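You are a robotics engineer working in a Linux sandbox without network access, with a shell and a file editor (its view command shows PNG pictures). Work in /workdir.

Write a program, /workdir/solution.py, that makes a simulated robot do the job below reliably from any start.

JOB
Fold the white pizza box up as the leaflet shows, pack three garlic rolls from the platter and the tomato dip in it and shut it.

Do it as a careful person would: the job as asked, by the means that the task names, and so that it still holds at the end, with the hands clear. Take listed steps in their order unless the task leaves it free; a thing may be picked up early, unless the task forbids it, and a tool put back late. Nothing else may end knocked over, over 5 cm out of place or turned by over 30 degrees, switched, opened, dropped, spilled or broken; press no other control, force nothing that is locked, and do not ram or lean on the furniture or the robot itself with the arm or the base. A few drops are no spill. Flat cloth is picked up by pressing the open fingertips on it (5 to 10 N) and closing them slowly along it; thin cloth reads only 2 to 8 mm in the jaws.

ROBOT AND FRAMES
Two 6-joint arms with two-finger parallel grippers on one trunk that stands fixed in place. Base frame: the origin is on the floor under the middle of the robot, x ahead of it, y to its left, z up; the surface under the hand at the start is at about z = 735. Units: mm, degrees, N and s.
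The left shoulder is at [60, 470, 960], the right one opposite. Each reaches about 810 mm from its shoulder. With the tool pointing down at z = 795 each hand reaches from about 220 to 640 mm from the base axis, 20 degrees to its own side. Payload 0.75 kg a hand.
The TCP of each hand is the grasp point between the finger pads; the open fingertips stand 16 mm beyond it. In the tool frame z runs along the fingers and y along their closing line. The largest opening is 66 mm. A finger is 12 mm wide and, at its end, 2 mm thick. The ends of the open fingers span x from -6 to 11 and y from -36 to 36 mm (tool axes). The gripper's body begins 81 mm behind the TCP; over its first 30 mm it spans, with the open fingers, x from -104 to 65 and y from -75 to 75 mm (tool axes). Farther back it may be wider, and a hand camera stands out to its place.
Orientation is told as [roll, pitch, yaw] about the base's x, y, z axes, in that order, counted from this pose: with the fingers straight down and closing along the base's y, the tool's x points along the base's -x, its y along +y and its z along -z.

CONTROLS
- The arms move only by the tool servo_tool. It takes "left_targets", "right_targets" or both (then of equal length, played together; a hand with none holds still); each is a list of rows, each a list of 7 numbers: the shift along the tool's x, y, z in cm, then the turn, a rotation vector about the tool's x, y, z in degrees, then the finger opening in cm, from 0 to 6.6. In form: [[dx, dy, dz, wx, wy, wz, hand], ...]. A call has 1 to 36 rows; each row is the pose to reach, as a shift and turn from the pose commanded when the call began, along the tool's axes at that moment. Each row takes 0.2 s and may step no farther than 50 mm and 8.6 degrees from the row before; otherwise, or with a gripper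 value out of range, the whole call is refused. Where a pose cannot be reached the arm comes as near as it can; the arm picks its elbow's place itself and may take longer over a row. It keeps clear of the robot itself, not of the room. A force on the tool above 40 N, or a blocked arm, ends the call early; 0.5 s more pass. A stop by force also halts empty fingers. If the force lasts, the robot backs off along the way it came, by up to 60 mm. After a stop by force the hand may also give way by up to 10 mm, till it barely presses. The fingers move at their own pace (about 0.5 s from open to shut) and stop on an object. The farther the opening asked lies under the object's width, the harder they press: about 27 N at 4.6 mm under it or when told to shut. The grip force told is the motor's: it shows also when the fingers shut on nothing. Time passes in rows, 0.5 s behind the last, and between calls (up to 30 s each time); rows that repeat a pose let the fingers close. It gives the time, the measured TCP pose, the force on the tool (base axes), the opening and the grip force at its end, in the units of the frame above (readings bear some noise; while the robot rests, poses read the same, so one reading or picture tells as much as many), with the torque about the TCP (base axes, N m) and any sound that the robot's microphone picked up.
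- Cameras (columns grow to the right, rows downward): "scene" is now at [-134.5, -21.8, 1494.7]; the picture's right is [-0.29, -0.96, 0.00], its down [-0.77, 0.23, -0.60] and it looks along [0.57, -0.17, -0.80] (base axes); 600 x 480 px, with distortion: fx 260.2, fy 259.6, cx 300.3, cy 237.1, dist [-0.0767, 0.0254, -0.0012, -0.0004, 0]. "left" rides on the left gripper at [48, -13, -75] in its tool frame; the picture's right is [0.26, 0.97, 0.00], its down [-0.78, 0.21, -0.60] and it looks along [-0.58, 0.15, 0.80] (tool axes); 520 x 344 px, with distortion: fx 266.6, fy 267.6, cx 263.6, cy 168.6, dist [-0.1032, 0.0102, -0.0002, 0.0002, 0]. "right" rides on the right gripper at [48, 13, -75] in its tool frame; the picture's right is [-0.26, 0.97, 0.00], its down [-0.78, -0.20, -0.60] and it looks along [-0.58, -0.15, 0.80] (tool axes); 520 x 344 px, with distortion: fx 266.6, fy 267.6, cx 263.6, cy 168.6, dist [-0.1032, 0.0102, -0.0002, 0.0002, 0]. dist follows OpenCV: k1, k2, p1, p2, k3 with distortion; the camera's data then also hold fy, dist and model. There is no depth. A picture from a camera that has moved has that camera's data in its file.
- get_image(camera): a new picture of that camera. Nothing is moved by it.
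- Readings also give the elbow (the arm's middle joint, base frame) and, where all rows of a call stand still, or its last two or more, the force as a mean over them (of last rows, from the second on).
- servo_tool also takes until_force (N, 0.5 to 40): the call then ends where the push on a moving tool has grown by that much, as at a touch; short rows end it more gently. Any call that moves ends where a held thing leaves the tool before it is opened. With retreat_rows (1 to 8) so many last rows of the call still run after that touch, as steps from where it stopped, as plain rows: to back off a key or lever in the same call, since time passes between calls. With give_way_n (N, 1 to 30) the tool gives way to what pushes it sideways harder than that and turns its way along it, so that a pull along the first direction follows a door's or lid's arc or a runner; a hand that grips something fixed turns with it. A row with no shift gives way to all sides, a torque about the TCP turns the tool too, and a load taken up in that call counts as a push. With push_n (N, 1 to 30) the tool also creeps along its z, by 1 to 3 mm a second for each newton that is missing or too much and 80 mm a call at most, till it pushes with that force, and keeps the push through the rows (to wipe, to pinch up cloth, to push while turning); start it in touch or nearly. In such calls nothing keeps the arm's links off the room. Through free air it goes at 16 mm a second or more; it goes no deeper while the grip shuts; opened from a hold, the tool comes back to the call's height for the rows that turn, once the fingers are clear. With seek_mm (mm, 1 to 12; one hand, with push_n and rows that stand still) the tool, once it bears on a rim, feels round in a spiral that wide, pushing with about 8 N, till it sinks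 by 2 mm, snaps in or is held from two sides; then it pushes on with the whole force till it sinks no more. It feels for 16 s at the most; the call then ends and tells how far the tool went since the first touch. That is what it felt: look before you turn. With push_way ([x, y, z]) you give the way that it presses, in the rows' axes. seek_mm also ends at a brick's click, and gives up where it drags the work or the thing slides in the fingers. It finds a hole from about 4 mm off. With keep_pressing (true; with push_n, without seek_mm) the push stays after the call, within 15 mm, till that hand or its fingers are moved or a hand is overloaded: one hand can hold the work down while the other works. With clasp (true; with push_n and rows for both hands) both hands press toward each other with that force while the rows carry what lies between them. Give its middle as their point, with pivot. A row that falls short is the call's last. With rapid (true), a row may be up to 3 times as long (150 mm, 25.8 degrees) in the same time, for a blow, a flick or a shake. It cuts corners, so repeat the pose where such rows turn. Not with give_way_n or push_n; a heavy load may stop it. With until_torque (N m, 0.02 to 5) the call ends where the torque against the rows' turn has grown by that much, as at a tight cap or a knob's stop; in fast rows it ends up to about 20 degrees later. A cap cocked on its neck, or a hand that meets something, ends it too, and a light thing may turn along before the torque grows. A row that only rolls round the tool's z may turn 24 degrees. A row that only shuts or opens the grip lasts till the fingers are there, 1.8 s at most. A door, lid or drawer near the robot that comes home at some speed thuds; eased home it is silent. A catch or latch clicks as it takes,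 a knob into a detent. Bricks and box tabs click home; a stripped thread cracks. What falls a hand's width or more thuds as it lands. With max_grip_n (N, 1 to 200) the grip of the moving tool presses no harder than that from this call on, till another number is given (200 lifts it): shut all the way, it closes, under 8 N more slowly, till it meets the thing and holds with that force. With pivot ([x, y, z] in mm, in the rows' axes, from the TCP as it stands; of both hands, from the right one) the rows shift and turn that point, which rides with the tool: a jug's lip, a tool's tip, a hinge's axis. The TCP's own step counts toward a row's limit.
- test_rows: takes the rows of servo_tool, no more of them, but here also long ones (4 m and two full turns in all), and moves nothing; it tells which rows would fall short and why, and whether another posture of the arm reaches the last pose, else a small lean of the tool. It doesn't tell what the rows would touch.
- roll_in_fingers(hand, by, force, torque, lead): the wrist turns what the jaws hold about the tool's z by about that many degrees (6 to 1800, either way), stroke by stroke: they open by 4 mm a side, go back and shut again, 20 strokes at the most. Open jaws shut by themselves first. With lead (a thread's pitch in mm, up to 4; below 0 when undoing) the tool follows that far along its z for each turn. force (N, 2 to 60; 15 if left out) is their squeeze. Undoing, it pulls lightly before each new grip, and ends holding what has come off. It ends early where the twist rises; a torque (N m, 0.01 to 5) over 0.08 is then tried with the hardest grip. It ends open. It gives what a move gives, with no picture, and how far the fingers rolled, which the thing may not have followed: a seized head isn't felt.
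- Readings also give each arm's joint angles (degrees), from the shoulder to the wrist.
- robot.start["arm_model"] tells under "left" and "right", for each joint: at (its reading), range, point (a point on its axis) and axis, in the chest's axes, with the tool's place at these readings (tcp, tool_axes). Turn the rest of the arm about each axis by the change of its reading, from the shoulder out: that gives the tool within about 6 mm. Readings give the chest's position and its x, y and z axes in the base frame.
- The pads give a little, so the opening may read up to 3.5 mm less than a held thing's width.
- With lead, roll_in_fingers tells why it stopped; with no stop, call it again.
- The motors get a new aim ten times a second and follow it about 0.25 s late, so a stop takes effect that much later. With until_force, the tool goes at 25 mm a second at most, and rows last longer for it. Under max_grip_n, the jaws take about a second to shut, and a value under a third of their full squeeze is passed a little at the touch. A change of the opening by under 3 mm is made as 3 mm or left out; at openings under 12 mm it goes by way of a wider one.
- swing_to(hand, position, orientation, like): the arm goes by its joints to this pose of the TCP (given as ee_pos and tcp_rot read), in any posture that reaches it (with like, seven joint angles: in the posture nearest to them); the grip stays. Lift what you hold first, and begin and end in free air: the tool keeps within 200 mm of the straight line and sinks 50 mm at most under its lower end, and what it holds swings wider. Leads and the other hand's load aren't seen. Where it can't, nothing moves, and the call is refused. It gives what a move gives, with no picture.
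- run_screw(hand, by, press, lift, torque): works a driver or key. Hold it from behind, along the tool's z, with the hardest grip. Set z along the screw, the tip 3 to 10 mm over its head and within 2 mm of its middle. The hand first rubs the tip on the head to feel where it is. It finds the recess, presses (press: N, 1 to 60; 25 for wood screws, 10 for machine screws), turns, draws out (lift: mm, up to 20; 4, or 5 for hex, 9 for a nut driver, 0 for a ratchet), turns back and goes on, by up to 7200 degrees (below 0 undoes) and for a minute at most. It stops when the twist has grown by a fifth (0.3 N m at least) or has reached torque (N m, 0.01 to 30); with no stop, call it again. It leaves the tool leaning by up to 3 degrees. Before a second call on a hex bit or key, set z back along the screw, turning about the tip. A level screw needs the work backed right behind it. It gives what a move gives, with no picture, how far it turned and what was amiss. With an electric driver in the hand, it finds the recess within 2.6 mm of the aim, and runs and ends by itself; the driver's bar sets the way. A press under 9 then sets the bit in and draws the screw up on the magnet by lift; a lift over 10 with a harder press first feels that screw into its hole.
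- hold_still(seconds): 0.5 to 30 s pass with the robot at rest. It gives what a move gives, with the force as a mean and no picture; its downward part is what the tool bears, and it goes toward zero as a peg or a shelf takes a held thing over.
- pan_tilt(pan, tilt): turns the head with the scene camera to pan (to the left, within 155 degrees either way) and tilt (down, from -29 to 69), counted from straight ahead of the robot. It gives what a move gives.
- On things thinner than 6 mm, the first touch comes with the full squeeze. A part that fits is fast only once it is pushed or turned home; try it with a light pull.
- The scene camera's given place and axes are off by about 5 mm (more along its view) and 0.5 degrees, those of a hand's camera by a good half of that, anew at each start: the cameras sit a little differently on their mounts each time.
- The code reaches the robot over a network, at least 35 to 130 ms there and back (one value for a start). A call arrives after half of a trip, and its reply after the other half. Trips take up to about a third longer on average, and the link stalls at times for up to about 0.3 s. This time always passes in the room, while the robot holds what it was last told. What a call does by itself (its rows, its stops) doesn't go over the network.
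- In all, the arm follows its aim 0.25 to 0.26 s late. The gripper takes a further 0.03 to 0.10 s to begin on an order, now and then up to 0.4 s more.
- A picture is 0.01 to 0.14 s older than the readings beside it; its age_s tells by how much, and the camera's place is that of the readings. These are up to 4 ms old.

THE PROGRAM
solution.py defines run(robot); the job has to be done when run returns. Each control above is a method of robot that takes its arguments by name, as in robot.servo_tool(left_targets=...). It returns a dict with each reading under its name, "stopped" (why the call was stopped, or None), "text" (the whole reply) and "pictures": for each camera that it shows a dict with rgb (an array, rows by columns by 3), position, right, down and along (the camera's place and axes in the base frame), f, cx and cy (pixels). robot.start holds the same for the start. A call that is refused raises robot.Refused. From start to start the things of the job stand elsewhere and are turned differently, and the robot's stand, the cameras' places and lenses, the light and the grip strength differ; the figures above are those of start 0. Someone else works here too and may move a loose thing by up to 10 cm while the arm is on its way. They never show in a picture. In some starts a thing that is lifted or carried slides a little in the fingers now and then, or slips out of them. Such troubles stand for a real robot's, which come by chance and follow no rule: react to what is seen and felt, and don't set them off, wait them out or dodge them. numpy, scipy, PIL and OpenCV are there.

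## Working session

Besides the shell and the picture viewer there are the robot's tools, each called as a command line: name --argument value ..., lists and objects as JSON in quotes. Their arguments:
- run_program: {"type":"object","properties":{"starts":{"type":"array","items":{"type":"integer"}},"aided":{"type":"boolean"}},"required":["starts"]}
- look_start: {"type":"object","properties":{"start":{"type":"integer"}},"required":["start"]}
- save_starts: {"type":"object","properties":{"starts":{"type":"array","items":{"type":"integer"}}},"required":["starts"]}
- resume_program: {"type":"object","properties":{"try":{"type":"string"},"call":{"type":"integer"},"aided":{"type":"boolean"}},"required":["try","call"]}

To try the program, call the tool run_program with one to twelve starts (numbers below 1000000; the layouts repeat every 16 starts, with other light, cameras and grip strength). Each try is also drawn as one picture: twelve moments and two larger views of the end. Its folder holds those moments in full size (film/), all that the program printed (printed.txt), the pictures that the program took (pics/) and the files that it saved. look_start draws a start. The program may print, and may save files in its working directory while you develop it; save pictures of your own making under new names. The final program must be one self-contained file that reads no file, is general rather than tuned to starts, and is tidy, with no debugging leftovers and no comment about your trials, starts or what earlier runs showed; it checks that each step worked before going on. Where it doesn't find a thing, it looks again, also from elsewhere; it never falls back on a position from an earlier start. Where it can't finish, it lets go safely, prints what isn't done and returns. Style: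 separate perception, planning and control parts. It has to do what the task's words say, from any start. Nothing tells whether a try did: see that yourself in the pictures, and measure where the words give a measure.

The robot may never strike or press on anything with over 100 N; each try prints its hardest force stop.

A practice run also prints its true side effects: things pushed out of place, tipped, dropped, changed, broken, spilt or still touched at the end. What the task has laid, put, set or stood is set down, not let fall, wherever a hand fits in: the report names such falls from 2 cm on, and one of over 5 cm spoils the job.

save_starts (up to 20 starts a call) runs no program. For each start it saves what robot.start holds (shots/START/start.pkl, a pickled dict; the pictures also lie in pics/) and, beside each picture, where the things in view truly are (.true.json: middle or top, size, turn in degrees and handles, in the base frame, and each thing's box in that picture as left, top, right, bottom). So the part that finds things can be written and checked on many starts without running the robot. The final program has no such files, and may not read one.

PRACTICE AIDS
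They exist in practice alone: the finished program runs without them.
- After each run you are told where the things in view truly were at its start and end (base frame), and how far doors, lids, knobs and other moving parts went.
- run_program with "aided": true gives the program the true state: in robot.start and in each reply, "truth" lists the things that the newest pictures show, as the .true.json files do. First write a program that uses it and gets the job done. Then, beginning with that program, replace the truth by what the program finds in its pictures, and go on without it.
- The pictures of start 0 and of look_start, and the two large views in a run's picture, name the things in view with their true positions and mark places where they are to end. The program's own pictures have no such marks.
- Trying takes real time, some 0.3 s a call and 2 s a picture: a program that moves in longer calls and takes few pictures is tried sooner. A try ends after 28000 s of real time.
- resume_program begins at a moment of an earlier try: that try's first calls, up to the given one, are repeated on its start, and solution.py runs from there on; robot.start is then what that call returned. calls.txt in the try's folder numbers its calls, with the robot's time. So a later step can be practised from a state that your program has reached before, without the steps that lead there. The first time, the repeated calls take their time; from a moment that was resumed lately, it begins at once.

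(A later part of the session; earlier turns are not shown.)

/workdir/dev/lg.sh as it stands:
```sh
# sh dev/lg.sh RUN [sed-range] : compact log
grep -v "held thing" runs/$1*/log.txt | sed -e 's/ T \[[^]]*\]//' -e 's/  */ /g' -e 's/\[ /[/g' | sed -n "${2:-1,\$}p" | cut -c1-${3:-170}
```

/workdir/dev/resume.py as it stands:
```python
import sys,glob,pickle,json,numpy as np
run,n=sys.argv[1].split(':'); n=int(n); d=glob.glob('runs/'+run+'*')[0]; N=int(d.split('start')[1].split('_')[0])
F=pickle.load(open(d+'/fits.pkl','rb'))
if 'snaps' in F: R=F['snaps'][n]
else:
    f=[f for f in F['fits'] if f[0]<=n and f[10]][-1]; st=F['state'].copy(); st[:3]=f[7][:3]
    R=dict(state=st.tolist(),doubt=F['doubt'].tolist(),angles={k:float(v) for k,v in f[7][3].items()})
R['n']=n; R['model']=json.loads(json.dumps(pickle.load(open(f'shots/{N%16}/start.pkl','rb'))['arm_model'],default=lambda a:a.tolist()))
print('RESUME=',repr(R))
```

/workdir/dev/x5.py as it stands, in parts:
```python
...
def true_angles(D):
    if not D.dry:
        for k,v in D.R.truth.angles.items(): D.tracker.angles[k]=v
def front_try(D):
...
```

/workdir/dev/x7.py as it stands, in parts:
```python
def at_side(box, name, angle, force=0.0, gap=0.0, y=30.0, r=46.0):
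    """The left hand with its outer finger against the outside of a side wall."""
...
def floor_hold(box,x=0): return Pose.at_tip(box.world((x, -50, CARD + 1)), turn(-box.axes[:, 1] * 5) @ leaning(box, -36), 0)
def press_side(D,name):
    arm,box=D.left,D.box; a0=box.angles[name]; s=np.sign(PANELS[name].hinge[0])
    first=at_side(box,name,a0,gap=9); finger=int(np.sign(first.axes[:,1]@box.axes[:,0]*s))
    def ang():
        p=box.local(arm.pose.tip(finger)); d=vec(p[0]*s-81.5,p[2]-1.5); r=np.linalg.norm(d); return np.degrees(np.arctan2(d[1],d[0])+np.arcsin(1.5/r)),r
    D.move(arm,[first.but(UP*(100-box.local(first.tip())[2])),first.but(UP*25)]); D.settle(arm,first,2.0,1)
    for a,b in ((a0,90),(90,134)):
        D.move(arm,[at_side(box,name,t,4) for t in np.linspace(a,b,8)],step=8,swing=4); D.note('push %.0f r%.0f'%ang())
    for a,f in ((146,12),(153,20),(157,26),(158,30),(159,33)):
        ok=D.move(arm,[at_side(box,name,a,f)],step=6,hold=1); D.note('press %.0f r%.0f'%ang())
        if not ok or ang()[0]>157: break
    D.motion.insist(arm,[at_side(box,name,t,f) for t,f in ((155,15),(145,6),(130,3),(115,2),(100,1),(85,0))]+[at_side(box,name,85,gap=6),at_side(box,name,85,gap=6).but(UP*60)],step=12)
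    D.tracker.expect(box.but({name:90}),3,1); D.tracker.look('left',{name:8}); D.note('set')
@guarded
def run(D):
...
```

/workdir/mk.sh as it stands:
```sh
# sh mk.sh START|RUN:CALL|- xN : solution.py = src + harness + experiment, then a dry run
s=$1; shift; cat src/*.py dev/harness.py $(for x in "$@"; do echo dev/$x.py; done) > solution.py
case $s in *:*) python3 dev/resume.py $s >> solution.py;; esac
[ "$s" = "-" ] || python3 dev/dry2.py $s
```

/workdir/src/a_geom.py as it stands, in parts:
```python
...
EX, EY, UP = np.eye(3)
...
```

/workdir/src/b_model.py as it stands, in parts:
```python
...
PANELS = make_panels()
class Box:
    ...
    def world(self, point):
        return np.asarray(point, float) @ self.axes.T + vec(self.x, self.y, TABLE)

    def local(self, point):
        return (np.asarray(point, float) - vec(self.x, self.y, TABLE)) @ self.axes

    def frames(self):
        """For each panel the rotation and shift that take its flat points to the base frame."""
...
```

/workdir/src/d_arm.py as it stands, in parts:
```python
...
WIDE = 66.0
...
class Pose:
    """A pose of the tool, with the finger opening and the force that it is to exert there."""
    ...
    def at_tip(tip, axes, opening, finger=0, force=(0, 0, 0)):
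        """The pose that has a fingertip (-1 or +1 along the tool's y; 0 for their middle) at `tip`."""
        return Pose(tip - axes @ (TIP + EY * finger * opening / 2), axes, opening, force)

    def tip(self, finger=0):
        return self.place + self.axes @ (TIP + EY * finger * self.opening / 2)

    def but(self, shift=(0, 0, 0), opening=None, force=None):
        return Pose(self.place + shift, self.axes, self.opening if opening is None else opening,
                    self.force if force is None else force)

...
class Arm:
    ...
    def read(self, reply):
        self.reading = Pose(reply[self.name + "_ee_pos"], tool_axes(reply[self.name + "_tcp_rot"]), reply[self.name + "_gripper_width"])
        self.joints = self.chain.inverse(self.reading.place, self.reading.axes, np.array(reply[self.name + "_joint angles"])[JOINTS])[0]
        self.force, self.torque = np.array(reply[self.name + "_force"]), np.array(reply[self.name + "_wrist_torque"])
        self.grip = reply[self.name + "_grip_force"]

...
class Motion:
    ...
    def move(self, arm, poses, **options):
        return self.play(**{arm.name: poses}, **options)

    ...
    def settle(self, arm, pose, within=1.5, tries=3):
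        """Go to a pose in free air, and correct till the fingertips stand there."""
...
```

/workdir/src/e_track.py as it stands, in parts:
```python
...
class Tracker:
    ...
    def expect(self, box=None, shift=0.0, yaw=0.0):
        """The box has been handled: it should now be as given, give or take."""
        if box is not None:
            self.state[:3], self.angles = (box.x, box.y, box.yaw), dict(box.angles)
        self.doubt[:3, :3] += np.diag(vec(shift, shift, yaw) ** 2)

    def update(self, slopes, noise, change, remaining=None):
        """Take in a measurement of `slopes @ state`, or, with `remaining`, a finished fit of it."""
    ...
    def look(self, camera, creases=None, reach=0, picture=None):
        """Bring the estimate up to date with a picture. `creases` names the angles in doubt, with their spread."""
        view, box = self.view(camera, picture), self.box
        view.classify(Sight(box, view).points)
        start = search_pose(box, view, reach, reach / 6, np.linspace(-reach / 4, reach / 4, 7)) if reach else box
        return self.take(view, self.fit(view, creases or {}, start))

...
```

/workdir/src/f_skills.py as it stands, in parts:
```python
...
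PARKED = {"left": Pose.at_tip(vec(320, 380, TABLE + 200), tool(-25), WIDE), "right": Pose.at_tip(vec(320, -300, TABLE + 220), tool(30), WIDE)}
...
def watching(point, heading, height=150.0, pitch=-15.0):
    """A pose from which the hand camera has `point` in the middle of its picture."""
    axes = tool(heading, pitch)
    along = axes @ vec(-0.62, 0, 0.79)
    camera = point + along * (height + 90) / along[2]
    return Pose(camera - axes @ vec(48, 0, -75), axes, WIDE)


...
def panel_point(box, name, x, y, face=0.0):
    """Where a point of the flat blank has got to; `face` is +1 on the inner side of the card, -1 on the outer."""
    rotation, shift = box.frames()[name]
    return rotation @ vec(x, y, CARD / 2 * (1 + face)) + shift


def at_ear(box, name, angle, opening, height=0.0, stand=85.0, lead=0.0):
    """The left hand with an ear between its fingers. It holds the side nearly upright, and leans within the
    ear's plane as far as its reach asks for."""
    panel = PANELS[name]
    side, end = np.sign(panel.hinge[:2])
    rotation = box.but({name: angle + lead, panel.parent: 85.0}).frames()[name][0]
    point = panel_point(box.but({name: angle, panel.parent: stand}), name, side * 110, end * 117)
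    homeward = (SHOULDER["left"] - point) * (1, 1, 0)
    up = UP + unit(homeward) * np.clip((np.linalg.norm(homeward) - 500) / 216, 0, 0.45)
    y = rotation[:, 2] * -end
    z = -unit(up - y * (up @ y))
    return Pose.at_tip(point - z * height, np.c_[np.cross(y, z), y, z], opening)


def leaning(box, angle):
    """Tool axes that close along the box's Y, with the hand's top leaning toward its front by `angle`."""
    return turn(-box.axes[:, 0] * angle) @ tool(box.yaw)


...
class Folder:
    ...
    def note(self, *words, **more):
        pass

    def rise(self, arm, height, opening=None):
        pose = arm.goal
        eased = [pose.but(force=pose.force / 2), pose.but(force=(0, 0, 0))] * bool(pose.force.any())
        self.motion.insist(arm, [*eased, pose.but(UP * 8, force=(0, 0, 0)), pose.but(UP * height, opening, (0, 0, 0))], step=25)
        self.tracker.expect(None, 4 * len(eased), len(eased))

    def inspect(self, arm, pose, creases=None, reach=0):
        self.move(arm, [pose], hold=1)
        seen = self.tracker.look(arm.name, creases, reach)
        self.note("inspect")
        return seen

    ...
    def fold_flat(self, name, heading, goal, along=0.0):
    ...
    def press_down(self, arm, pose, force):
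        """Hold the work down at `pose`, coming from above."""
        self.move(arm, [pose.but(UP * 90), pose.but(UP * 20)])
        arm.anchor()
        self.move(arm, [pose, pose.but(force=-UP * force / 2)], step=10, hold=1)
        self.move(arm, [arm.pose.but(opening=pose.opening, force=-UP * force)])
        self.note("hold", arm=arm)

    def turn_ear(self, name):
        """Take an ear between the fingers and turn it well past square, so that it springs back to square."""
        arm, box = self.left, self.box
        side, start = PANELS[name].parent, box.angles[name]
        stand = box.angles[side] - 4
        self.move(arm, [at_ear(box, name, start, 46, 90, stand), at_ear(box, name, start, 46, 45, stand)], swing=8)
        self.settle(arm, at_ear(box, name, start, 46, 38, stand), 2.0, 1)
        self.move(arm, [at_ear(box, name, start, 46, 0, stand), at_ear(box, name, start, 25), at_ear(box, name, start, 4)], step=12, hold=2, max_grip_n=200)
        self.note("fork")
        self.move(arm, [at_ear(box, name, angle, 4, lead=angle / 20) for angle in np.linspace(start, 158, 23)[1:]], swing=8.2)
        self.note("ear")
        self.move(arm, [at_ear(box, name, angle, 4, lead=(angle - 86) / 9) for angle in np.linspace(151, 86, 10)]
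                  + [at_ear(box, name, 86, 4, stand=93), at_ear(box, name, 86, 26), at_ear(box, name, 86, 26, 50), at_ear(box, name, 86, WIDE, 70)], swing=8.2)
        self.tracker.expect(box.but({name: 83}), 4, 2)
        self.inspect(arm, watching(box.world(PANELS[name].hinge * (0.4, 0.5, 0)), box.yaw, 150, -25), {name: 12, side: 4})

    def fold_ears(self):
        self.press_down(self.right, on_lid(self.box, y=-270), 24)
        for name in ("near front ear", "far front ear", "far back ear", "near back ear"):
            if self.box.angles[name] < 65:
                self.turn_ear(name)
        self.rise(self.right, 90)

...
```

View /workdir/runs/033_start4/film.png

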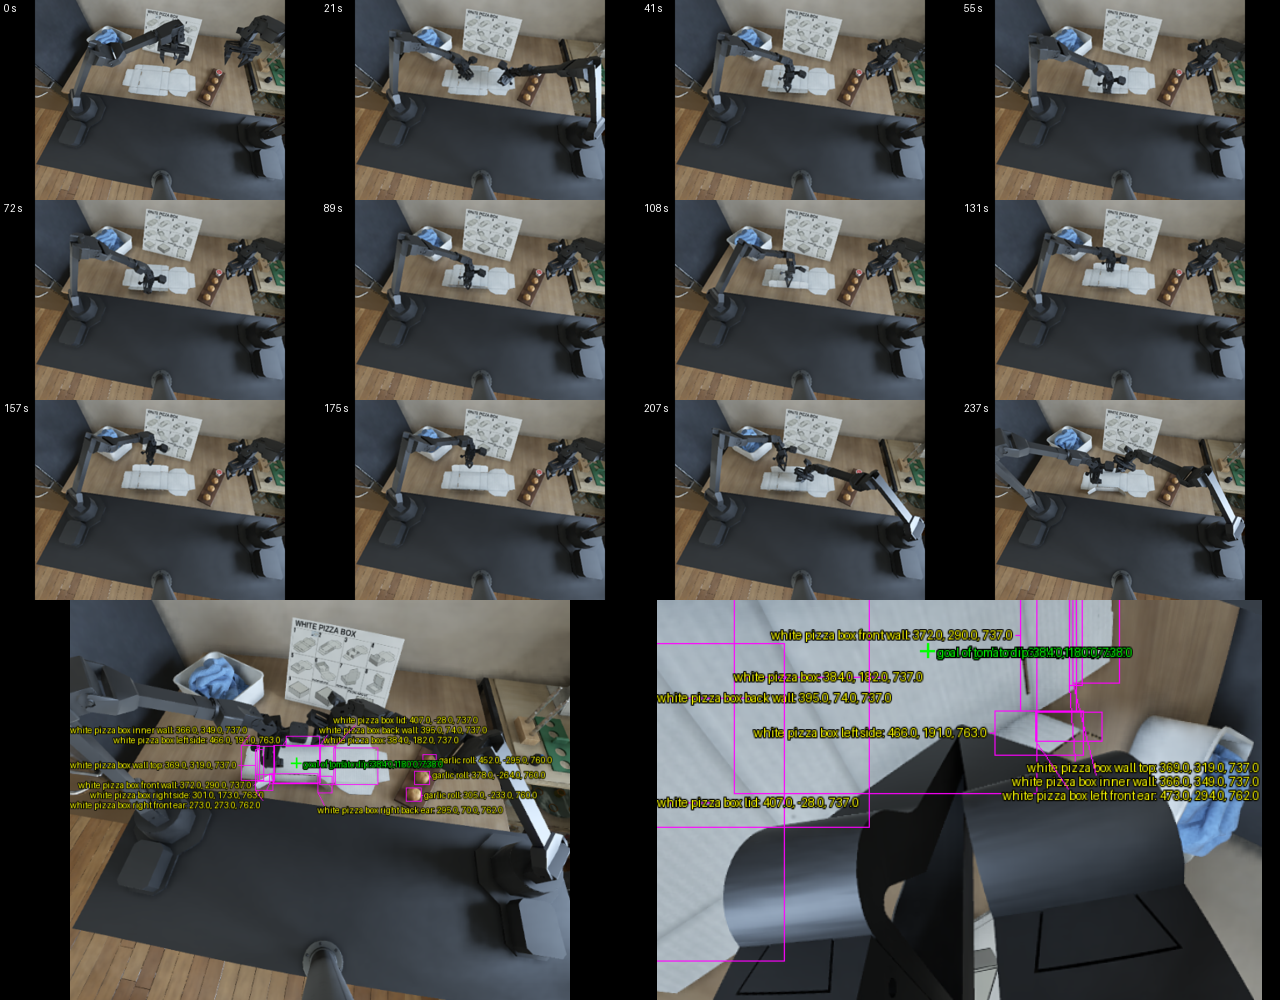

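```bash
cd /workdir
python3 - <<'E'
s=open('dev/x7.py').read()
s=s[:s.index('@guarded')]
s=s.replace("((146,12),(153,20),(157,26),(158,30),(159,33))","((150,15),(160,22),(166,26),(170,30),(173,33))").replace("ang()[0]>157","ang()[0]>173").replace("((155,15),(145,6)","((166,20),(155,12),(145,6)")
open('dev/x7.py','w').write(s)
E
cat > dev/x8.py <<'E'
def square_side(D,name):
    arm,box=D.left,D.box
    first=at_side(box,name,82,gap=9)
    D.move(arm,[first.but(UP*(100-box.local(first.tip())[2])),first.but(UP*25)]); D.settle(arm,first,2.5,1)
    D.move(arm,[at_side(box,name,t,f) for t,f in ((82,2),(90,4),(95,6))],step=6,hold=1); D.note('square')
    D.move(arm,[at_side(box,name,88),first,first.but(UP*60)],step=12); D.note('squared')
@guarded
def run(D):
    D.inspect(D.left, watching(D.box.world((0, 60, 0)), D.box.yaw - 50, 150, -15), reach=12)
    D.press_down(D.right,floor_hold(D.box),26)
    D.tracker.expect(None, 3, 1); D.tracker.look("left")
    press_side(D,'far side'); press_side(D,'near side'); D.note('MARK'); D.fold_flat('inner',0,16); D.rise(D.right,110); D.move(D.left,[PARKED['left']]); true_angles(D)
    if D.dry: D.tracker.angles.update({k:-45 for k in PANELS if 'ear' in k.split()})
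    D.fold_ears(); D.note('MARK')
E
sh mk.sh 027_start4:95 x5 x7 x8 2>&1 | grep -v table
```

```text
  !! 59 [('fold_ears', 1123), ('turn_ear', 1112)] {'hands': 6}
dry ok 63 calls
```

resume_program --try "027_start4" --call 95 --aided true

```text
start 4: the program ran to its end; ended at 392 s after 102 calls; force stops 2, the hardest at 42 N; side effects: none; picture: runs/034_start4/film.png
truly, at the start (base frame, mm): white pizza box middle [407.0, 173.0, 736.0], turned -178.0 degrees; garlic roll middle [378.0, -264.0, 760.0], turned -163.0 degrees; white pizza box inside top [407.0, 172.0, 738.0], turned -178.0 degrees; garlic roll middle [452.0, -295.0, 760.0], turned -123.0 degrees; garlic roll middle [305.0, -233.0, 760.0], turned 157.0 degrees; tomato dip middle [525.0, -326.0, 760.0], turned -113.0 degrees; white pizza box right back ear middle [303.0, 62.0, 736.0], turned to 0.0 degrees (shut 90.0, open 0.0); white pizza box back wall middle [411.0, 65.0, 736.0], turned to -0.0 degrees (shut 90.0, open 0.0); white pizza box right lid wing middle [318.0, -45.0, 736.0], turned to 0.0 degrees (shut 90.0, open 0.0); white pizza box lid middle [415.0, -38.0, 736.0], turned to 0.0 degrees (shut 90.0, open 0.0); white pizza box right side middle [299.0, 169.0, 736.0], turned to -0.0 degrees (shut 90.0, open 0.0); platter middle [415.0, -280.0, 741.0], turned -113.0 degrees; white pizza box left back ear middle [519.0, 70.0, 736.0], turned to 0.0 degrees (shut 90.0, open 0.0); white pizza box left lid wing middle [513.0, -37.0, 736.0], turned to 0.0 degrees (shut 90.0, open 0.0); white pizza box lid flap middle [419.0, -136.0, 736.0], turned to 0.0 degrees (shut 90.0, open 0.0); white pizza box left side middle [515.0, 178.0, 736.0], turned to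 -0.0 degrees (shut 90.0, open 0.0)
truly, at the end (base frame, mm): white pizza box middle [389.0, 180.0, 737.0], turned -173.0 degrees; garlic roll middle [378.0, -264.0, 760.0], turned -163.0 degrees; white pizza box inside top [389.0, 178.0, 738.0], turned -173.0 degrees; garlic roll middle [452.0, -295.0, 760.0], turned -123.0 degrees; garlic roll middle [305.0, -233.0, 760.0], turned 157.0 degrees; tomato dip middle [525.0, -326.0, 760.0], turned -113.0 degrees; white pizza box lid flap middle [425.0, -128.0, 737.0], turned to 0.1 degrees (shut 90.0, open 0.0); white pizza box lid middle [414.0, -30.0, 736.0], turned to 0.8 degrees (shut 90.0, open 0.0); white pizza box right side middle [306.0, 170.0, 764.0], turned to 85.9 degrees (shut 90.0, open 0.0); white pizza box right back ear middle [345.0, 90.0, 766.0], turned to 79.5 degrees (shut 90.0, open 0.0); white pizza box right lid wing middle [317.0, -45.0, 737.0], turned to 0.1 degrees (shut 90.0, open 0.0); white pizza box left lid wing middle [511.0, -22.0, 737.0], turned to 0.1 degrees (shut 90.0, open 0.0); white pizza box right front ear middle [325.0, 256.0, 765.0], turned to 79.5 degrees (shut 90.0, open 0.0); white pizza box back wall middle [402.0, 72.0, 737.0], turned to -1.1 degrees (shut 90.0, open 0.0); white pizza box left back ear middle [456.0, 103.0, 768.0], turned to 78.9 degrees (shut 90.0, open 0.0); platter middle [415.0, -280.0, 741.0], turned -113.0 degrees
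truly, parts that move: white pizza box right back ear turns from 90 (shut) to 0 (open) degrees: 0 at the start, -78.9 to 153.6 on the way, 79.5 at the end; white pizza box back wall turns from 90 (shut) to 0 (open) degrees: -0 at the start, -2.1 to 0.1 on the way, -1.1 at the end; white pizza box right lid wing turns from 90 (shut) to 0 (open) degrees: 0 at the start, 0 to 0.1 on the way, 0.1 at the end; white pizza box lid turns from 90 (shut) to 0 (open) degrees: 0 at the start, -0.1 to 1.6 on the way, 0.8 at the end; white pizza box right side turns from 90 (shut) to 0 (open) degrees: -0 at the start, -0 to 162 on the way, 85.9 at the end; white pizza box left back ear turns from 90 (shut) to 0 (open) degrees: 0 at the start, -78.9 to 151.9 on the way, 78.9 at the end; white pizza box left lid wing turns from 90 (shut) to 0 (open) degrees: 0 at the start, 0 to 0.1 on the way, 0.1 at the end; white pizza box lid flap turns from 90 (shut) to 0 (open) degrees: 0 at the start, 0 to 0.1 on the way, 0.1 at the end
197 392s MARK tip [-102  -39  145] F [ 3 -3  0] T [ 0. -0.  0.] g 66/0 | (389,180,7) I=13 Sf=81 Eff=80 Ebf=79 Sn=86 Efn=80 Ebn=80
```

```bash
cd /workdir && sh dev/lg.sh 034 '1,$' 190
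```

```text
 97 174s inspect fit 134 0.76 est (385,181,7) Sf=33 Sn=64 FIX Sf | (392,181,6) Sf=47 Sn=62
100 181s hold tip [-5 -50 3] F [5 6 26] g 0/24 | (392,181,6) Sf=47 Sn=62
104 188s push 93 r43 fit 111 0.66 est (385,181,7) Sf=47 Sn=64 FIX Sf | (392,181,6) Sf=96 Sn=62
105 190s push 135 r45 tip [26 32 34] F [3 0 4] g 38/2 | (391,181,6) Sf=136 Eff=-2 Ebf=-2 Sn=62
106 192s press 146 r45 tip [23 32 28] F [8 -1 17] g 32/3 | (391,181,6) Sf=146 Eff=-22 Ebf=-22 Sn=62
107 193s press 161 r45 tip [17 32 18] F [12 -6 16] g 32/5 | (391,181,6) Sf=161 Eff=-76 Ebf=-76 Sn=62
108 194s press 162 r45 tip [17 32 16] F [8 -2 30] g 32/4 | (391,181,6) Sf=162 Eff=-79 Ebf=-79 Sn=62
 STOP 109 ['press_side:1313', 'run:1328'] row 2 (left hand): the force on the tool passed its limit at 42 N (th
110 196s press 159 r46 tip [18 33 19] F [-2 2 9] g 30/0 | (391,180,6) Sf=159 Eff=-75 Ebf=-75 Sn=62
112 200s set fit 70 0.75 est (384,181,7) Sf=91 Sn=64 FIX Eff FIX Ebf | (391,180,6) Sf=92 Eff=-41 Ebf=-41 Sn=62
115 206s push 92 r49 tip [-55 27 56] F [-3 1 0] g 66/0 | (391,180,6) Sf=92 Eff=-41 Ebf=-41 Sn=90
116 209s push 132 r47 tip [-40 26 37] F [-4 -1 1] g 38/1 | (391,180,6) Sf=92 Eff=-41 Ebf=-41 Sn=130
117 210s press 147 r49 tip [-33 26 29] F [-7 3 17] g 31/2 | (391,180,6) Sf=92 Eff=-41 Ebf=-41 Sn=145 Efn=-21 Ebn=-21
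118 212s press 161 r48 tip [-28 26 19] F [-3 -1 17] g 30/1 | (391,180,6) Sf=92 Eff=-41 Ebf=-41 Sn=160 Efn=-73 Ebn=-73
119 213s press 163 r49 tip [-27 27 17] F [-5 2 26] g 31/2 | (391,180,6) Sf=92 Eff=-41 Ebf=-41 Sn=162 Efn=-79 Ebn=-79
120 214s press 163 r49 tip [-27 26 17] F [-4 2 33] g 31/2 | (391,180,6) Sf=92 Eff=-41 Ebf=-41 Sn=162 Efn=-79 Ebn=-79
 STOP 121 ['press_side:1313', 'run:1328'] row 2 (left hand): the force on the tool passed its limit at 41 N (th
122 216s press 161 r49 tip [-28 26 19] F [-2 3 11] g 30/1 | (391,180,6) Sf=92 Eff=-41 Ebf=-41 Sn=160 Efn=-78 Ebn=-78
124 220s set fit 77 0.54 est (384,180,7) Sf=91 Eff=-41 Ebf=-41 Sn=94 FIX Efn FIX Ebn | (391,180,6) Sf=92 Eff=-41 Ebf=-41 Sn=93 Efn=-43 Ebn=-43
124 220s MARK tip [-66 28 119] F [0 0 -2] g 66/0 | (391,180,6) Sf=92 Eff=-41 Ebf=-41 Sn=93 Efn=-43 Ebn=-43
126 225s hover inner fit 45 0.79 est (384,181,7) Sf=91 Eff=-41 Ebf=-41 Sn=94 Efn=-43 Ebn=-43 | (391,179,6) Sf=92 Eff=-41 Ebf=-41 Sn=93 Efn=-43 Ebn=-43
129 230s down tip [-11 138 2] F [2 2 22] g 66/0 | (391,179,6) Sf=92 Eff=-41 Ebf=-41 Sn=93 Efn=-43 Ebn=-43
130 231s squeeze tip [-11 138 2] F [5 -3 18] g 57/7 | (391,179,6) Sf=92 Eff=-41 Ebf=-41 Sn=93 Efn=-43 Ebn=-43
132 235s lean 12 p32 tip [-11 138 2] F [2 -2 26] g 56/10 | (391,179,6) T=8 I=8 Sf=92 Eff=-41 Ebf=-41 Sn=93 Efn=-43 Ebn=-43
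133 237s lean 24 p29 tip [-10 138 2] F [0 1 31] g 55/10 | (391,179,6) T=14 I=14 Sf=92 Eff=-41 Ebf=-41 Sn=93 Efn=-43 Ebn=-43
134 239s lean 36 p29 tip [-10 139 2] F [-1 1 28] g 53/9 | (391,179,6) T=9 I=33 Sf=92 Eff=-41 Ebf=-41 Sn=93 Efn=-43 Ebn=-43
137 244s set fit 45 0.80 est (385,181,7) I=9 Sf=91 Eff=-41 Ebf=-41 Sn=94 Efn=-43 Ebn=-43 | (391,179,6) I=11 Sf=92 Eff=-41 Ebf=-41 Sn=93 Efn=-43 Ebn=-43
140 250s down tip [-11 139 2] F [2 0 27] g 66/0 | (391,179,6) I=11 Sf=92 Eff=-41 Ebf=-41 Sn=93 Efn=-43 Ebn=-43
141 251s squeeze tip [-11 140 2] F [3 1 32] g 65/11 | (391,179,6) I=11 Sf=92 Eff=-41 Ebf=-41 Sn=93 Efn=-43 Ebn=-43
143 255s lean 8 p30 tip [-11 140 2] F [3 -1 23] g 53/10 | (391,179,6) I=20 Sf=92 Eff=-41 Ebf=-41 Sn=93 Efn=-43 Ebn=-43
144 257s lean 17 p30 tip [-10 140 2] F [0 -1 29] g 52/10 | (391,179,6) T=3 I=28 Sf=92 Eff=-41 Ebf=-41 Sn=93 Efn=-43 Ebn=-43
145 258s lean 26 p29 tip [-10 140 2] F [-1 -1 29] g 52/10 | (391,179,6) T=5 I=35 Sf=92 Eff=-41 Ebf=-41 Sn=93 Efn=-43 Ebn=-43
148 263s set fit 47 0.87 est (384,181,6) I=11 Sf=91 Eff=-41 Ebf=-41 Sn=94 Efn=-43 Ebn=-43 | (391,179,6) I=13 Sf=92 Eff=-41 Ebf=-41 Sn=93 Efn=-43 Ebn=-43
154 275s hold tip [-5 -268 6] F [1 1 22] g 40/0 | (392,181,6) I=13 Sf=92 Eff=-41 Ebf=-41 Sn=93 Efn=-43 Ebn=-43
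159 286s fork tip [-116 108 28] F [-3 5 3] g 4/4 | (389,180,7) I=13 Sf=92 Eff=-41 Ebf=-41 Sn=92 Efn=-47 Ebn=-43
161 296s ear tip [-71 46 34] F [2 -1 0] g 5/7 | (390,180,7 z3 t1) I=13 Sf=92 Eff=-41 Ebf=-41 Sn=83 Efn=151 Ebn=-43
166 304s inspect fit 111 0.72 est (384,182,7) I=13 Sf=92 Eff=-41 Ebf=-41 Sn=89 Efn=79 Ebn=-43 | (390,180,6) I=13 Sf=92 Eff=-41 Ebf=-41 Sn=86 Efn=80 Ebn=-43
169 314s fork tip [105 111 28] F [-1 1 1] g 4/2 | (390,180,6) I=13 Sf=87 Eff=-46 Ebf=-41 Sn=86 Efn=80 Ebn=-43
171 324s ear tip [64 49 32] F [-4 4 1] g 5/7 | (390,180,6) I=13 Sf=82 Eff=153 Ebf=-41 Sn=86 Efn=80 Ebn=-43
176 332s inspect fit 44 0.37 REJECTED est (384,182,7) I=13 Sf=92 Eff=83 Ebf=-41 Sn=89 Efn=79 Ebn=-43 FIX Sf | (390,180,7) I=13 Sf=82 Eff=80 Ebf=-41 Sn=86 Efn=80 Ebn=-43
179 342s fork tip [103 -103 24] F [3 -3 -2] g 4/0 | (390,180,7) I=13 Sf=82 Eff=80 Ebf=-38 Sn=86 Efn=80 Ebn=-43
181 352s ear tip [62 -40 30] F [-2 1 1] g 5/5 | (390,180,7) I=13 Sf=83 Eff=80 Ebf=152 Sn=86 Efn=80 Ebn=-43
186 360s inspect fit 102 0.67 est (384,181,7) I=13 Sf=81 Eff=83 Ebf=80 Sn=89 Efn=79 Ebn=-43 | (389,180,7) I=13 Sf=81 Eff=80 Ebf=79 Sn=86 Efn=80 Ebn=-43
189 370s fork tip [-112 -106 25] F [0 -1 1] g 4/0 | (389,180,7) I=13 Sf=81 Eff=80 Ebf=79 Sn=86 Efn=80 Ebn=-41
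191 380s ear tip [-73 -43 32] F [3 -3 0] g 5/5 | (389,180,7) I=13 Sf=81 Eff=80 Ebf=79 Sn=83 Efn=80 Ebn=154
196 389s inspect fit 78 0.80 est (384,181,7) I=13 Sf=81 Eff=83 Ebf=80 Sn=89 Efn=79 Ebn=80 | (389,180,7) I=13 Sf=81 Eff=80 Ebf=79 Sn=86 Efn=80 Ebn=80
197 392s MARK tip [-102 -39 145] F [3 -3 0] g 66/0 | (389,180,7) I=13 Sf=81 Eff=80 Ebf=79 Sn=86 Efn=80 Ebn=80
```

```bash
cd /workdir
sed -n '146,156p' runs/034_start4/calls.txt | cut -c1-100
python3 - <<'E'
s=open('src/f_skills.py').read()
s=s.replace("name, side * 110, end * 117)","name, side * 113, end * 125)")
s=s.replace("""np.linspace(start, 158, 23)[1:]], swing=8.2)""","""np.linspace(start, 166, 29)[1:]], swing=8.2, hold=6)""")
s=s.replace("""        self.move(arm, [at_ear(box, name, angle, 4, lead=(angle - 86) / 9) for angle in np.linspace(151, 86, 10)]
                  + [at_ear(box, name, 86, 4, stand=93), at_ear(box, name, 86, 26), at_ear(box, name, 86, 26, 50), at_ear(box, name, 86, WIDE, 70)], swing=8.2)
        self.tracker.expect(box.but({name: 83}), 4, 2)""","""        self.move(arm, [at_ear(box, name, angle, 4, lead=(angle - 90) / 9) for angle in np.linspace(159, 90, 11)]
                  + [at_ear(box, name, 90, 0)] * 3 + [at_ear(box, name, 90, 0, stand=stand) for stand in (89, 93, 96, 96)], swing=8.2)
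        self.note("square")
        self.move(arm, [at_ear(box, name, 90, 26, stand=94)] * 2 + [at_ear(box, name, 88, 26, 50, 90), at_ear(box, name, 88, WIDE, 70)], swing=8.2)
        self.tracker.expect(box.but({name: 85, side: 89}), 4, 2)""")
s=s.replace("""("near front ear", "far front ear", "far back ear", "near back ear")""","""("far back ear", "near back ear", "near front ear", "far front ear")""")
open('src/f_skills.py','w').write(s)
E
cat > dev/x9.py <<'E'
@guarded
def run(D):
    true_angles(D)
    D.fold_ears(); D.note('MARK')
    D.only=['front','top','inner','far side','near side','far front ear','near front ear']; front_try(D)
E
sh mk.sh 034_start4:151 x5 x7 x9 2>&1 | grep -v table
```

```text
146 260.3 s servo_tool
147 262.9 s servo_tool
148 263.1 s get_image
149 265.1 s servo_tool
150 267.3 s servo_tool
151 269.1 s servo_tool
152 272.4 s servo_tool
153 274.3 s servo_tool
154 275.4 s servo_tool
155 280.7 s servo_tool
156 281.8 s servo_tool
  !! 15 [('fold_ears', 1125), ('turn_ear', 1112)] {'hands': 4}
dry ok 73 calls
```

resume_program --try "034_start4" --call 151 --aided true

```text
start 4: the program ran to its end; ended at 457 s after 93 calls; force stops 2, the hardest at 42 N; side effects: none; picture: runs/035_start4/film.png
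truly, at the start (base frame, mm): white pizza box middle [407.0, 173.0, 736.0], turned -178.0 degrees; garlic roll middle [378.0, -264.0, 760.0], turned -163.0 degrees; white pizza box inside top [407.0, 172.0, 738.0], turned -178.0 degrees; garlic roll middle [452.0, -295.0, 760.0], turned -123.0 degrees; garlic roll middle [305.0, -233.0, 760.0], turned 157.0 degrees; tomato dip middle [525.0, -326.0, 760.0], turned -113.0 degrees; white pizza box right back ear middle [303.0, 62.0, 736.0], turned to 0.0 degrees (shut 90.0, open 0.0); white pizza box back wall middle [411.0, 65.0, 736.0], turned to -0.0 degrees (shut 90.0, open 0.0); white pizza box right lid wing middle [318.0, -45.0, 736.0], turned to 0.0 degrees (shut 90.0, open 0.0); white pizza box lid middle [415.0, -38.0, 736.0], turned to 0.0 degrees (shut 90.0, open 0.0); white pizza box right side middle [299.0, 169.0, 736.0], turned to -0.0 degrees (shut 90.0, open 0.0); platter middle [415.0, -280.0, 741.0], turned -113.0 degrees; white pizza box left back ear middle [519.0, 70.0, 736.0], turned to 0.0 degrees (shut 90.0, open 0.0); white pizza box left lid wing middle [513.0, -37.0, 736.0], turned to 0.0 degrees (shut 90.0, open 0.0); white pizza box lid flap middle [419.0, -136.0, 736.0], turned to 0.0 degrees (shut 90.0, open 0.0); white pizza box left side middle [515.0, 178.0, 736.0], turned to -0.0 degrees (shut 90.0, open 0.0)
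truly, at the end (base frame, mm): white pizza box middle [392.0, 178.0, 737.0], turned -175.0 degrees; garlic roll middle [378.0, -264.0, 760.0], turned -163.0 degrees; white pizza box inside top [392.0, 176.0, 738.0], turned -175.0 degrees; garlic roll middle [452.0, -295.0, 760.0], turned -123.0 degrees; garlic roll middle [305.0, -233.0, 760.0], turned 157.0 degrees; white pizza box inner wall middle [384.0, 269.0, 800.0], turned to 34.4 degrees (shut 90.0, open 0.0); white pizza box left back ear middle [451.0, 104.0, 763.0], turned to 87.9 degrees (shut 90.0, open 0.0); white pizza box right back ear middle [348.0, 94.0, 762.0], turned to 86.9 degrees (shut 90.0, open 0.0); white pizza box right front ear middle [334.0, 252.0, 762.0], turned to 89.5 degrees (shut 90.0, open 0.0); white pizza box wall top middle [382.0, 291.0, 782.0], turned to 57.3 degrees (shut 90.0, open 0.0); white pizza box right side middle [311.0, 171.0, 763.0], turned to 91.4 degrees (shut 90.0, open 0.0); white pizza box left side middle [473.0, 185.0, 763.0], turned to 90.1 degrees (shut 90.0, open 0.0); white pizza box back wall middle [402.0, 70.0, 736.0], turned to -0.0 degrees (shut 90.0, open 0.0); white pizza box front wall middle [383.0, 276.0, 758.0], turned to 52.0 degrees (shut 90.0, open 0.0); white pizza box left front ear middle [437.0, 261.0, 763.0], turned to 89.1 degrees (shut 90.0, open 0.0); white pizza box lid middle [411.0, -32.0, 736.0], turned to -0.0 degrees (shut 90.0, open 0.0)
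truly, parts that move: white pizza box right back ear turns from 90 (shut) to 0 (open) degrees: 0 at the start, -78.9 to 161.7 on the way, 86.9 at the end; white pizza box back wall turns from 90 (shut) to 0 (open) degrees: -0 at the start, -0.3 to 1.7 on the way, -0 at the end; white pizza box right lid wing turns from 90 (shut) to 0 (open) degrees: 0 at the start, 0 to 0.1 on the way, 0.1 at the end; white pizza box lid turns from 90 (shut) to 0 (open) degrees: 0 at the start, 0 to 0.3 on the way, -0 at the end; white pizza box right side turns from 90 (shut) to 0 (open) degrees: -0 at the start, -0 to 162 on the way, 91.4 at the end; white pizza box left back ear turns from 90 (shut) to 0 (open) degrees: 0 at the start, -78.9 to 161.7 on the way, 87.9 at the end; white pizza box left lid wing turns from 90 (shut) to 0 (open) degrees: 0 at the start, 0 to 0.1 on the way, 0.1 at the end; white pizza box lid flap turns from 90 (shut) to 0 (open) degrees: 0 at the start, 0 to 0.3 on the way, 0.3 at the end
244 457s inspect fit 105 0.71 est (385,180,6) F=52 T=57 I=34 Sf=90 Eff=89 Sn=91 Efn=90 | (392,178,5) F=52 T=57 I=34 Sf=90 Eff=89 Sn=91 Efn=90
```

```bash
cd /workdir && sh dev/lg.sh 035 '1,$' 175 | sed -e 's/est (.*|/|/'
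```

```text
154 275s hold tip [-5 -267 6] F [3 -1 22] g 40/0 | (392,180,6) I=13 Sf=92 Eff=-41 Ebf=-41 Sn=93 Efn=-43 Ebn=-43
157 284s fork tip [112 -113 33] F [0 0 1] g 4/1 | (392,180,6) I=13 Sf=91 Eff=-41 Ebf=-42 Sn=93 Efn=-43 Ebn=-43
159 294s ear tip [65 -27 34] F [-3 4 4] g 5/4 | (392,181,6) I=13 Sf=83 Eff=-41 Ebf=162 Sn=93 Efn=-43 Ebn=-43
162 301s square tip [34 -77 39] F [0 2 10] g 2/33 | (392,180,6) I=13 Sf=86 Eff=-41 Ebf=88 Sn=93 Efn=-43 Ebn=-43
165 304s inspect fit 144 0.74 | (392,180,6) I=13 Sf=86 Eff=-41 Ebf=88 Sn=93 Efn=-43 Ebn=-43
168 314s fork tip [-120 -112 28] F [0 -1 1] g 4/1 | (392,180,6) I=13 Sf=86 Eff=-41 Ebf=88 Sn=92 Efn=-43 Ebn=-46
169 322s ear tip [-75 -31 34] F [3 -2 1] g 5/5 | (392,180,6) I=13 Sf=86 Eff=-41 Ebf=88 Sn=83 Efn=-43 Ebn=162
172 329s square tip [-36 -80 36] F [-4 5 5] g 2/33 | (393,181,6 z3 t2) I=13 B=2 Sf=86 Eff=-41 Ebf=88 Sn=91 Efn=-43 Ebn=87
175 332s inspect fit 127 0.82 | (393,181,6) I=13 Sf=86 Eff=-41 Ebf=88 Sn=91 Efn=-43 Ebn=87
178 342s fork tip [-124 111 28] F [1 1 2] g 5/2 | (393,181,6) I=13 Sf=86 Eff=-41 Ebf=88 Sn=91 Efn=-49 Ebn=87
181 352s ear tip [-76 32 38] F [2 -1 1] g 5/4 | (393,181,6) I=13 Sf=86 Eff=-41 Ebf=88 Sn=84 Efn=164 Ebn=87
184 359s square tip [-39 79 35] F [-8 9 14] g 2/29 | (396,181,5) I=13 Sf=86 Eff=-41 Ebf=88 Sn=92 Efn=91 Ebn=87
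187 363s inspect fit 113 0.90 | (396,181,5) I=13 Sf=86 Eff=-41 Ebf=88 Sn=92 Efn=91 Ebn=87
190 372s fork tip [107 117 31] F [3 0 -1] g 4/0 | (396,181,5) I=13 Sf=86 Eff=-41 Ebf=88 Sn=92 Efn=90 Ebn=87
191 380s ear tip [67 38 35] F [-5 5 3] g 4/34 | (395,181,5) I=13 Sf=82 Eff=162 Ebf=88 Sn=92 Efn=90 Ebn=87
194 386s square tip [35 79 39] F [-2 4 14] g 2/33 | (393,181,6) I=13 Sf=86 Eff=92 Ebf=88 Sn=92 Efn=90 Ebn=87
197 390s inspect fit 86 0.74 | (393,181,6) I=13 Sf=86 Eff=90 Ebf=88 Sn=92 Efn=90 Ebn=87
198 394s MARK tip [-11 38 146] F [-2 2 0] g 66/0 | (393,181,6) I=13 Sf=86 Eff=90 Ebf=88 Sn=92 Efn=90 Ebn=87
200 395s inspect fit 99 0.79 | (393,181,6) I=13 Sf=86 Eff=90 Sn=92 Efn=90
203 402s hold tip [-5 -46 3] F [9 12 26] g 0/24 | (393,181,6) I=13 Sf=86 Eff=90 Sn=92 Efn=90
208 408s scoop want [184. 4.] at [187. 6.] fit 100 0.74 | (393,180,6) I=13 Sf=86 Eff=90 Sn=92 Efn=90
209 410s scoop want [175. 22.] at [178. 24.] tip [-8 157 51] F [2 1 -3] g 66/1 | (393,180,6) F=7 T=4 I=18 Sf=86 Eff=90 Sn=92 Efn=90
210 411s scoop want [163. 41.] at [167. 44.] tip [-7 147 70] F [3 2 -3] g 66/0 | (393,180,6) F=16 T=8 I=23 Sf=86 Eff=90 Sn=92 Efn=90
211 413s scoop want [148. 54.] at [154. 56.] tip [-5 134 82] F [2 4 0] g 66/1 | (393,180,6) F=26 T=10 I=27 Sf=86 Eff=90 Sn=92 Efn=90
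212 414s scoop want [131. 66.] at [136. 70.] tip [-6 115 96] F [-1 3 -1] g 66/1 | (393,180,5) F=42 T=10 I=27 Sf=86 Eff=90 Sn=92 Efn=90
213 416s scoop want [112. 77.] at [116. 80.] tip [-5 94 105] F [-1 2 -2] g 66/0 | (393,180,5) F=58 T=8 I=24 Sf=86 Eff=90 Sn=92 Efn=90
214 418s scoop want [90. 82.] at [95. 86.] tip [-3 71 109] F [0 2 -2] g 66/1 | (393,180,5) F=74 T=7 I=23 Sf=86 Eff=90 Sn=92 Efn=90
215 419s scoop want [71. 82.] at [74. 87.] tip [-1 49 108] F [-3 2 2] g 66/0 | (393,180,5) F=88 T=7 I=22 Sf=86 Eff=90 Sn=92 Efn=90
216 421s scoop want [61. 76.] at [66. 79.] tip [0 40 99] F [-2 3 4] g 66/0 | (393,180,5) F=90 T=13 I=30 Sf=86 Eff=90 Sn=92 Efn=90
217 422s scoop want [54. 68.] at [58. 72.] tip [0 32 91] F [-2 2 7] g 66/0 | (393,180,5) F=90 T=29 I=35 Sf=86 Eff=91 Sn=92 Efn=90
218 423s scoop want [49. 59.] at [54. 62.] tip [0 27 81] F [-2 1 6] g 66/0 | (393,180,5) F=90 T=50 I=35 Sf=86 Eff=92 Sn=92 Efn=90
219 424s scoop want [48. 47.] at [55. 49.] tip [0 27 66] F [-2 0 5] g 66/0 | (393,180,5) F=89 T=79 I=34 Sf=88 Eff=92 Sn=91 Efn=90
220 425s scoop want [48. 39.] at [57. 41.] tip [0 28 57] F [-1 1 5] g 66/0 | (393,180,5) F=89 T=96 I=33 Sf=90 Eff=91 Sn=91 Efn=90
221 428s back tip [-7 121 129] F [1 0 -1] g 66/0 | (393,179,5) F=50 T=47 I=17 Sf=90 Eff=90 Sn=91 Efn=90
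224 431s front want [127. 66.] 54 tip [-5 132 67] F [-2 0 2] g 54/0 | (393,179,5) F=50 T=47 I=17 Sf=90 Eff=90 Sn=91 Efn=90
225 433s front want [109. 62.] 56 tip [-8 110 62] F [-2 1 2] g 57/0 | (393,179,5) F=57 T=57 I=18 Sf=90 Eff=90 Sn=91 Efn=90
226 434s front want [90. 58.] 56 tip [-8 93 57] F [-2 2 2] g 57/0 | (393,179,5) F=67 T=63 I=19 Sf=90 Eff=90 Sn=91 Efn=90
227 435s front want [71. 54.] 46 tip [-7 75 52] F [-2 3 3] g 47/0 | (393,179,5) F=77 T=70 I=22 Sf=90 Eff=90 Sn=91 Efn=90
228 437s front want [64. 49.] 45 tip [-5 69 49] F [-2 1 2] g 46/0 | (393,179,5) F=84 T=74 I=22 Sf=90 Eff=90 Sn=91 Efn=90
229 438s front want [62. 44.] 43 tip [-4 65 43] F [-3 2 3] g 44/1 | (393,179,5) F=90 T=82 I=24 Sf=90 Eff=90 Sn=91 Efn=90
230 439s front want [63. 37.] 40 tip [-3 67 36] F [-2 0 4] g 41/0 | (393,179,5) F=90 T=91 I=26 Sf=90 Eff=90 Sn=91 Efn=90
231 440s front want [64. 31.] 37 tip [-2 68 32] F [-3 3 6] g 35/4 | (393,179,5) F=90 T=97 I=31 Sf=90 Eff=90 Sn=91 Efn=90
234 444s front want [67. 24.] 31 tip [0 70 25] F [7 0 3] g 30/4 | (392,179,5) F=90 T=98 I=45 Sf=90 Eff=90 Sn=91 Efn=90
237 448s front want [71. 18.] 23 tip [-1 75 23] F [3 1 7] g 22/5 | (392,178,5) F=90 T=98 I=59 Sf=90 Eff=90 Sn=91 Efn=90
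238 449s front want [78. 14.] 10 tip [-1 76 23] F [1 0 16] g 19/26 | (392,178,5) F=89 T=96 I=64 Sf=90 Eff=90 Sn=91 Efn=90
239 450s shut tip [-1 76 23] F [1 1 15] g 19/26 | (392,178,5) F=89 T=95 I=65 Sf=90 Eff=90 Sn=91 Efn=90
240 452s open tip [-4 77 19] F [1 -2 3] g 30/1 | (392,178,5) F=89 T=97 I=60 Sf=90 Eff=90 Sn=91 Efn=90
241 453s done tip [-5 81 121] F [1 1 -1] g 66/0 | (392,178,5) F=52 T=57 I=34 Sf=90 Eff=89 Sn=91 Efn=90
244 457s inspect fit 105 0.71 | (392,178,5) F=52 T=57 I=34 Sf=90 Eff=89 Sn=91 Efn=90
```

```bash
cd /workdir
cat > dev/x10.py <<'E'
def front_path3(box, x=0.0):
    def tips(front, hem, backing=40, s=42):
        top = min(hem - box.angles['inner'] - 6, 94)
        bent = box.but({"front": front, "top": top, "inner": hem - top})
        push = bent.frames()["inner"][0][:, 2] * 3
        return panel_point(bent, "inner", x, 141 + s, -1), panel_point(bent, "front", x, 81.3 + backing, -1), push
    f0,h0=box.angles['front'],box.angles['top']+box.angles['inner']
    inside,_,push=tips(f0,h0,s=38)
    carry = [Pose.at_tip(inside-push*k, leaning(box, 38), 58, -1) for k in (6,1)]
    for front, hem in ((58, 76), (68, 84)):
        inside, _, push = tips(front, hem, s=39)
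        carry.append(Pose.at_tip(inside, leaning(box, 38), 58, -1, push))
    close=[]
    for front, hem, backing, ss in ((80, 92, 40,40), (87, 100, 38,41), (90, 110, 34,42), (90, 120, 28,43), (90, 131, 21,44), (90, 142, 15,45), (90, 150, 10,47), (90, 156, 7,49)):
        inside, outside, push = tips(front, hem, backing, ss)
        across = box.local(inside) - box.local(outside)
        lean = np.degrees(np.arctan2(across[2], -across[1]))
        close.append(Pose.at_tip((inside + outside) / 2, leaning(box, lean), np.linalg.norm(across), 0, -UP * 2))
    return carry, close
@guarded
def run(D):
    true_angles(D); D.only=['front','top','inner','far side','near side','far front ear','near front ear']
    arm=D.left; box=D.box
    carry, close = front_path3(box)
    D.move(arm, [carry[0].but(UP * 12)]); D.settle(arm, carry[0], 2.0, 2)
    for pose in carry[1:] + close:
        D.move(arm, [pose], step=8, swing=4, max_grip_n=200)
        D.note("front want %s %.0f"%(box.local(pose.tip()).round()[1:],pose.opening))
    for g,asked in ((26,26),(21,19),(16,10),(11,0),(10,0)):
        D.move(arm,[Pose.at_tip(box.world((0,82.8-g/2,9)),leaning(box,0),asked)],hold=3); D.note('shut %d'%g)
    if D.R.truth.angles['inner']<80:
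        for lean,z in ((5,10),(10,12),(15,13),(0,9)):
            D.move(arm,[Pose.at_tip(box.world((0,82.8-arm.reading.opening/2,z)),leaning(box,lean),0)],hold=2,swing=2); D.note('roll %d'%lean)
    D.move(arm, [arm.goal.but(opening=30)], hold=2); D.note("open")
    D.rise(arm, 100, WIDE); D.note("done")
    D.rise(D.right,110); true_angles(D)
    D.inspect(D.left, watching(D.box.world((0, 40, 0)), D.box.yaw, 150, -25), reach=12)
E
sh mk.sh 035_start4:221 x5 x7 x10 2>&1 | grep -v table
```

```text
  !! 27 [('run', 1355), ('inspect', 949)] {'hands': 13}
dry ok 27 calls
```

resume_program --try "035_start4" --call 221 --aided true

```text
start 4: the program ran to its end; ended at 461 s after 25 calls; force stops 0; side effects: none; picture: runs/036_start4/film.png
truly, at the start (base frame, mm): white pizza box middle [407.0, 173.0, 736.0], turned -178.0 degrees; garlic roll middle [378.0, -264.0, 760.0], turned -163.0 degrees; white pizza box inside top [407.0, 172.0, 738.0], turned -178.0 degrees; garlic roll middle [452.0, -295.0, 760.0], turned -123.0 degrees; garlic roll middle [305.0, -233.0, 760.0], turned 157.0 degrees; tomato dip middle [525.0, -326.0, 760.0], turned -113.0 degrees; white pizza box right back ear middle [303.0, 62.0, 736.0], turned to 0.0 degrees (shut 90.0, open 0.0); white pizza box back wall middle [411.0, 65.0, 736.0], turned to -0.0 degrees (shut 90.0, open 0.0); white pizza box right lid wing middle [318.0, -45.0, 736.0], turned to 0.0 degrees (shut 90.0, open 0.0); white pizza box lid middle [415.0, -38.0, 736.0], turned to 0.0 degrees (shut 90.0, open 0.0); white pizza box right side middle [299.0, 169.0, 736.0], turned to -0.0 degrees (shut 90.0, open 0.0); platter middle [415.0, -280.0, 741.0], turned -113.0 degrees; white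 pizza box left back ear middle [519.0, 70.0, 736.0], turned to 0.0 degrees (shut 90.0, open 0.0); white pizza box left lid wing middle [513.0, -37.0, 736.0], turned to 0.0 degrees (shut 90.0, open 0.0); white pizza box lid flap middle [419.0, -136.0, 736.0], turned to 0.0 degrees (shut 90.0, open 0.0); white pizza box left side middle [515.0, 178.0, 736.0], turned to -0.0 degrees (shut 90.0, open 0.0)
truly, at the end (base frame, mm): white pizza box middle [392.0, 179.0, 737.0], turned -175.0 degrees; garlic roll middle [378.0, -264.0, 760.0], turned -163.0 degrees; white pizza box inside top [392.0, 177.0, 738.0], turned -175.0 degrees; garlic roll middle [452.0, -295.0, 760.0], turned -123.0 degrees; garlic roll middle [305.0, -233.0, 760.0], turned 157.0 degrees; white pizza box wall top middle [385.0, 257.0, 790.0], turned to 81.1 degrees (shut 90.0, open 0.0); white pizza box left back ear middle [451.0, 105.0, 763.0], turned to 87.9 degrees (shut 90.0, open 0.0); white pizza box right back ear middle [348.0, 95.0, 762.0], turned to 86.9 degrees (shut 90.0, open 0.0); white pizza box right side middle [312.0, 172.0, 763.0], turned to 91.4 degrees (shut 90.0, open 0.0); white pizza box inner wall middle [385.0, 254.0, 764.0], turned to 98.0 degrees (shut 90.0, open 0.0); white pizza box front wall middle [384.0, 261.0, 763.0], turned to 89.5 degrees (shut 90.0, open 0.0); white pizza box left side middle [473.0, 187.0, 763.0], turned to 90.1 degrees (shut 90.0, open 0.0); white pizza box back wall middle [402.0, 71.0, 737.0], turned to 0.0 degrees (shut 90.0, open 0.0); white pizza box lid middle [412.0, -31.0, 737.0], turned to -0.0 degrees (shut 90.0, open 0.0); white pizza box left lid wing middle [509.0, -25.0, 737.0], turned to 0.1 degrees (shut 90.0, open 0.0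); white pizza box right lid wing middle [315.0, -44.0, 737.0], turned to 0.1 degrees (shut 90.0, open 0.0)
truly, parts that move: white pizza box right back ear turns from 90 (shut) to 0 (open) degrees: 0 at the start, -45.9 to 161.7 on the way, 86.9 at the end; white pizza box back wall turns from 90 (shut) to 0 (open) degrees: -0 at the start, -0.3 to 1.7 on the way, 0 at the end; white pizza box right lid wing turns from 90 (shut) to 0 (open) degrees: 0 at the start, 0 to 0.1 on the way, 0.1 at the end; white pizza box lid turns from 90 (shut) to 0 (open) degrees: 0 at the start, 0 to 0.3 on the way, -0 at the end; white pizza box right side turns from 90 (shut) to 0 (open) degrees: -0 at the start, -0 to 93.2 on the way, 91.4 at the end; white pizza box left back ear turns from 90 (shut) to 0 (open) degrees: 0 at the start, -42.1 to 161.7 on the way, 87.9 at the end; white pizza box left lid wing turns from 90 (shut) to 0 (open) degrees: 0 at the start, 0 to 0.1 on the way, 0.1 at the end; white pizza box lid flap turns from 90 (shut) to 0 (open) degrees: 0 at the start, 0 to 0.3 on the way, 0.3 at the end
246 461s inspect fit 84 0.62 est (386,182,6) F=90 T=81 I=98 Sf=90 Eff=90 Sn=91 Efn=90 | (392,179,5) F=90 T=81 I=98 Sf=90 Eff=90 Sn=91 Efn=90
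```

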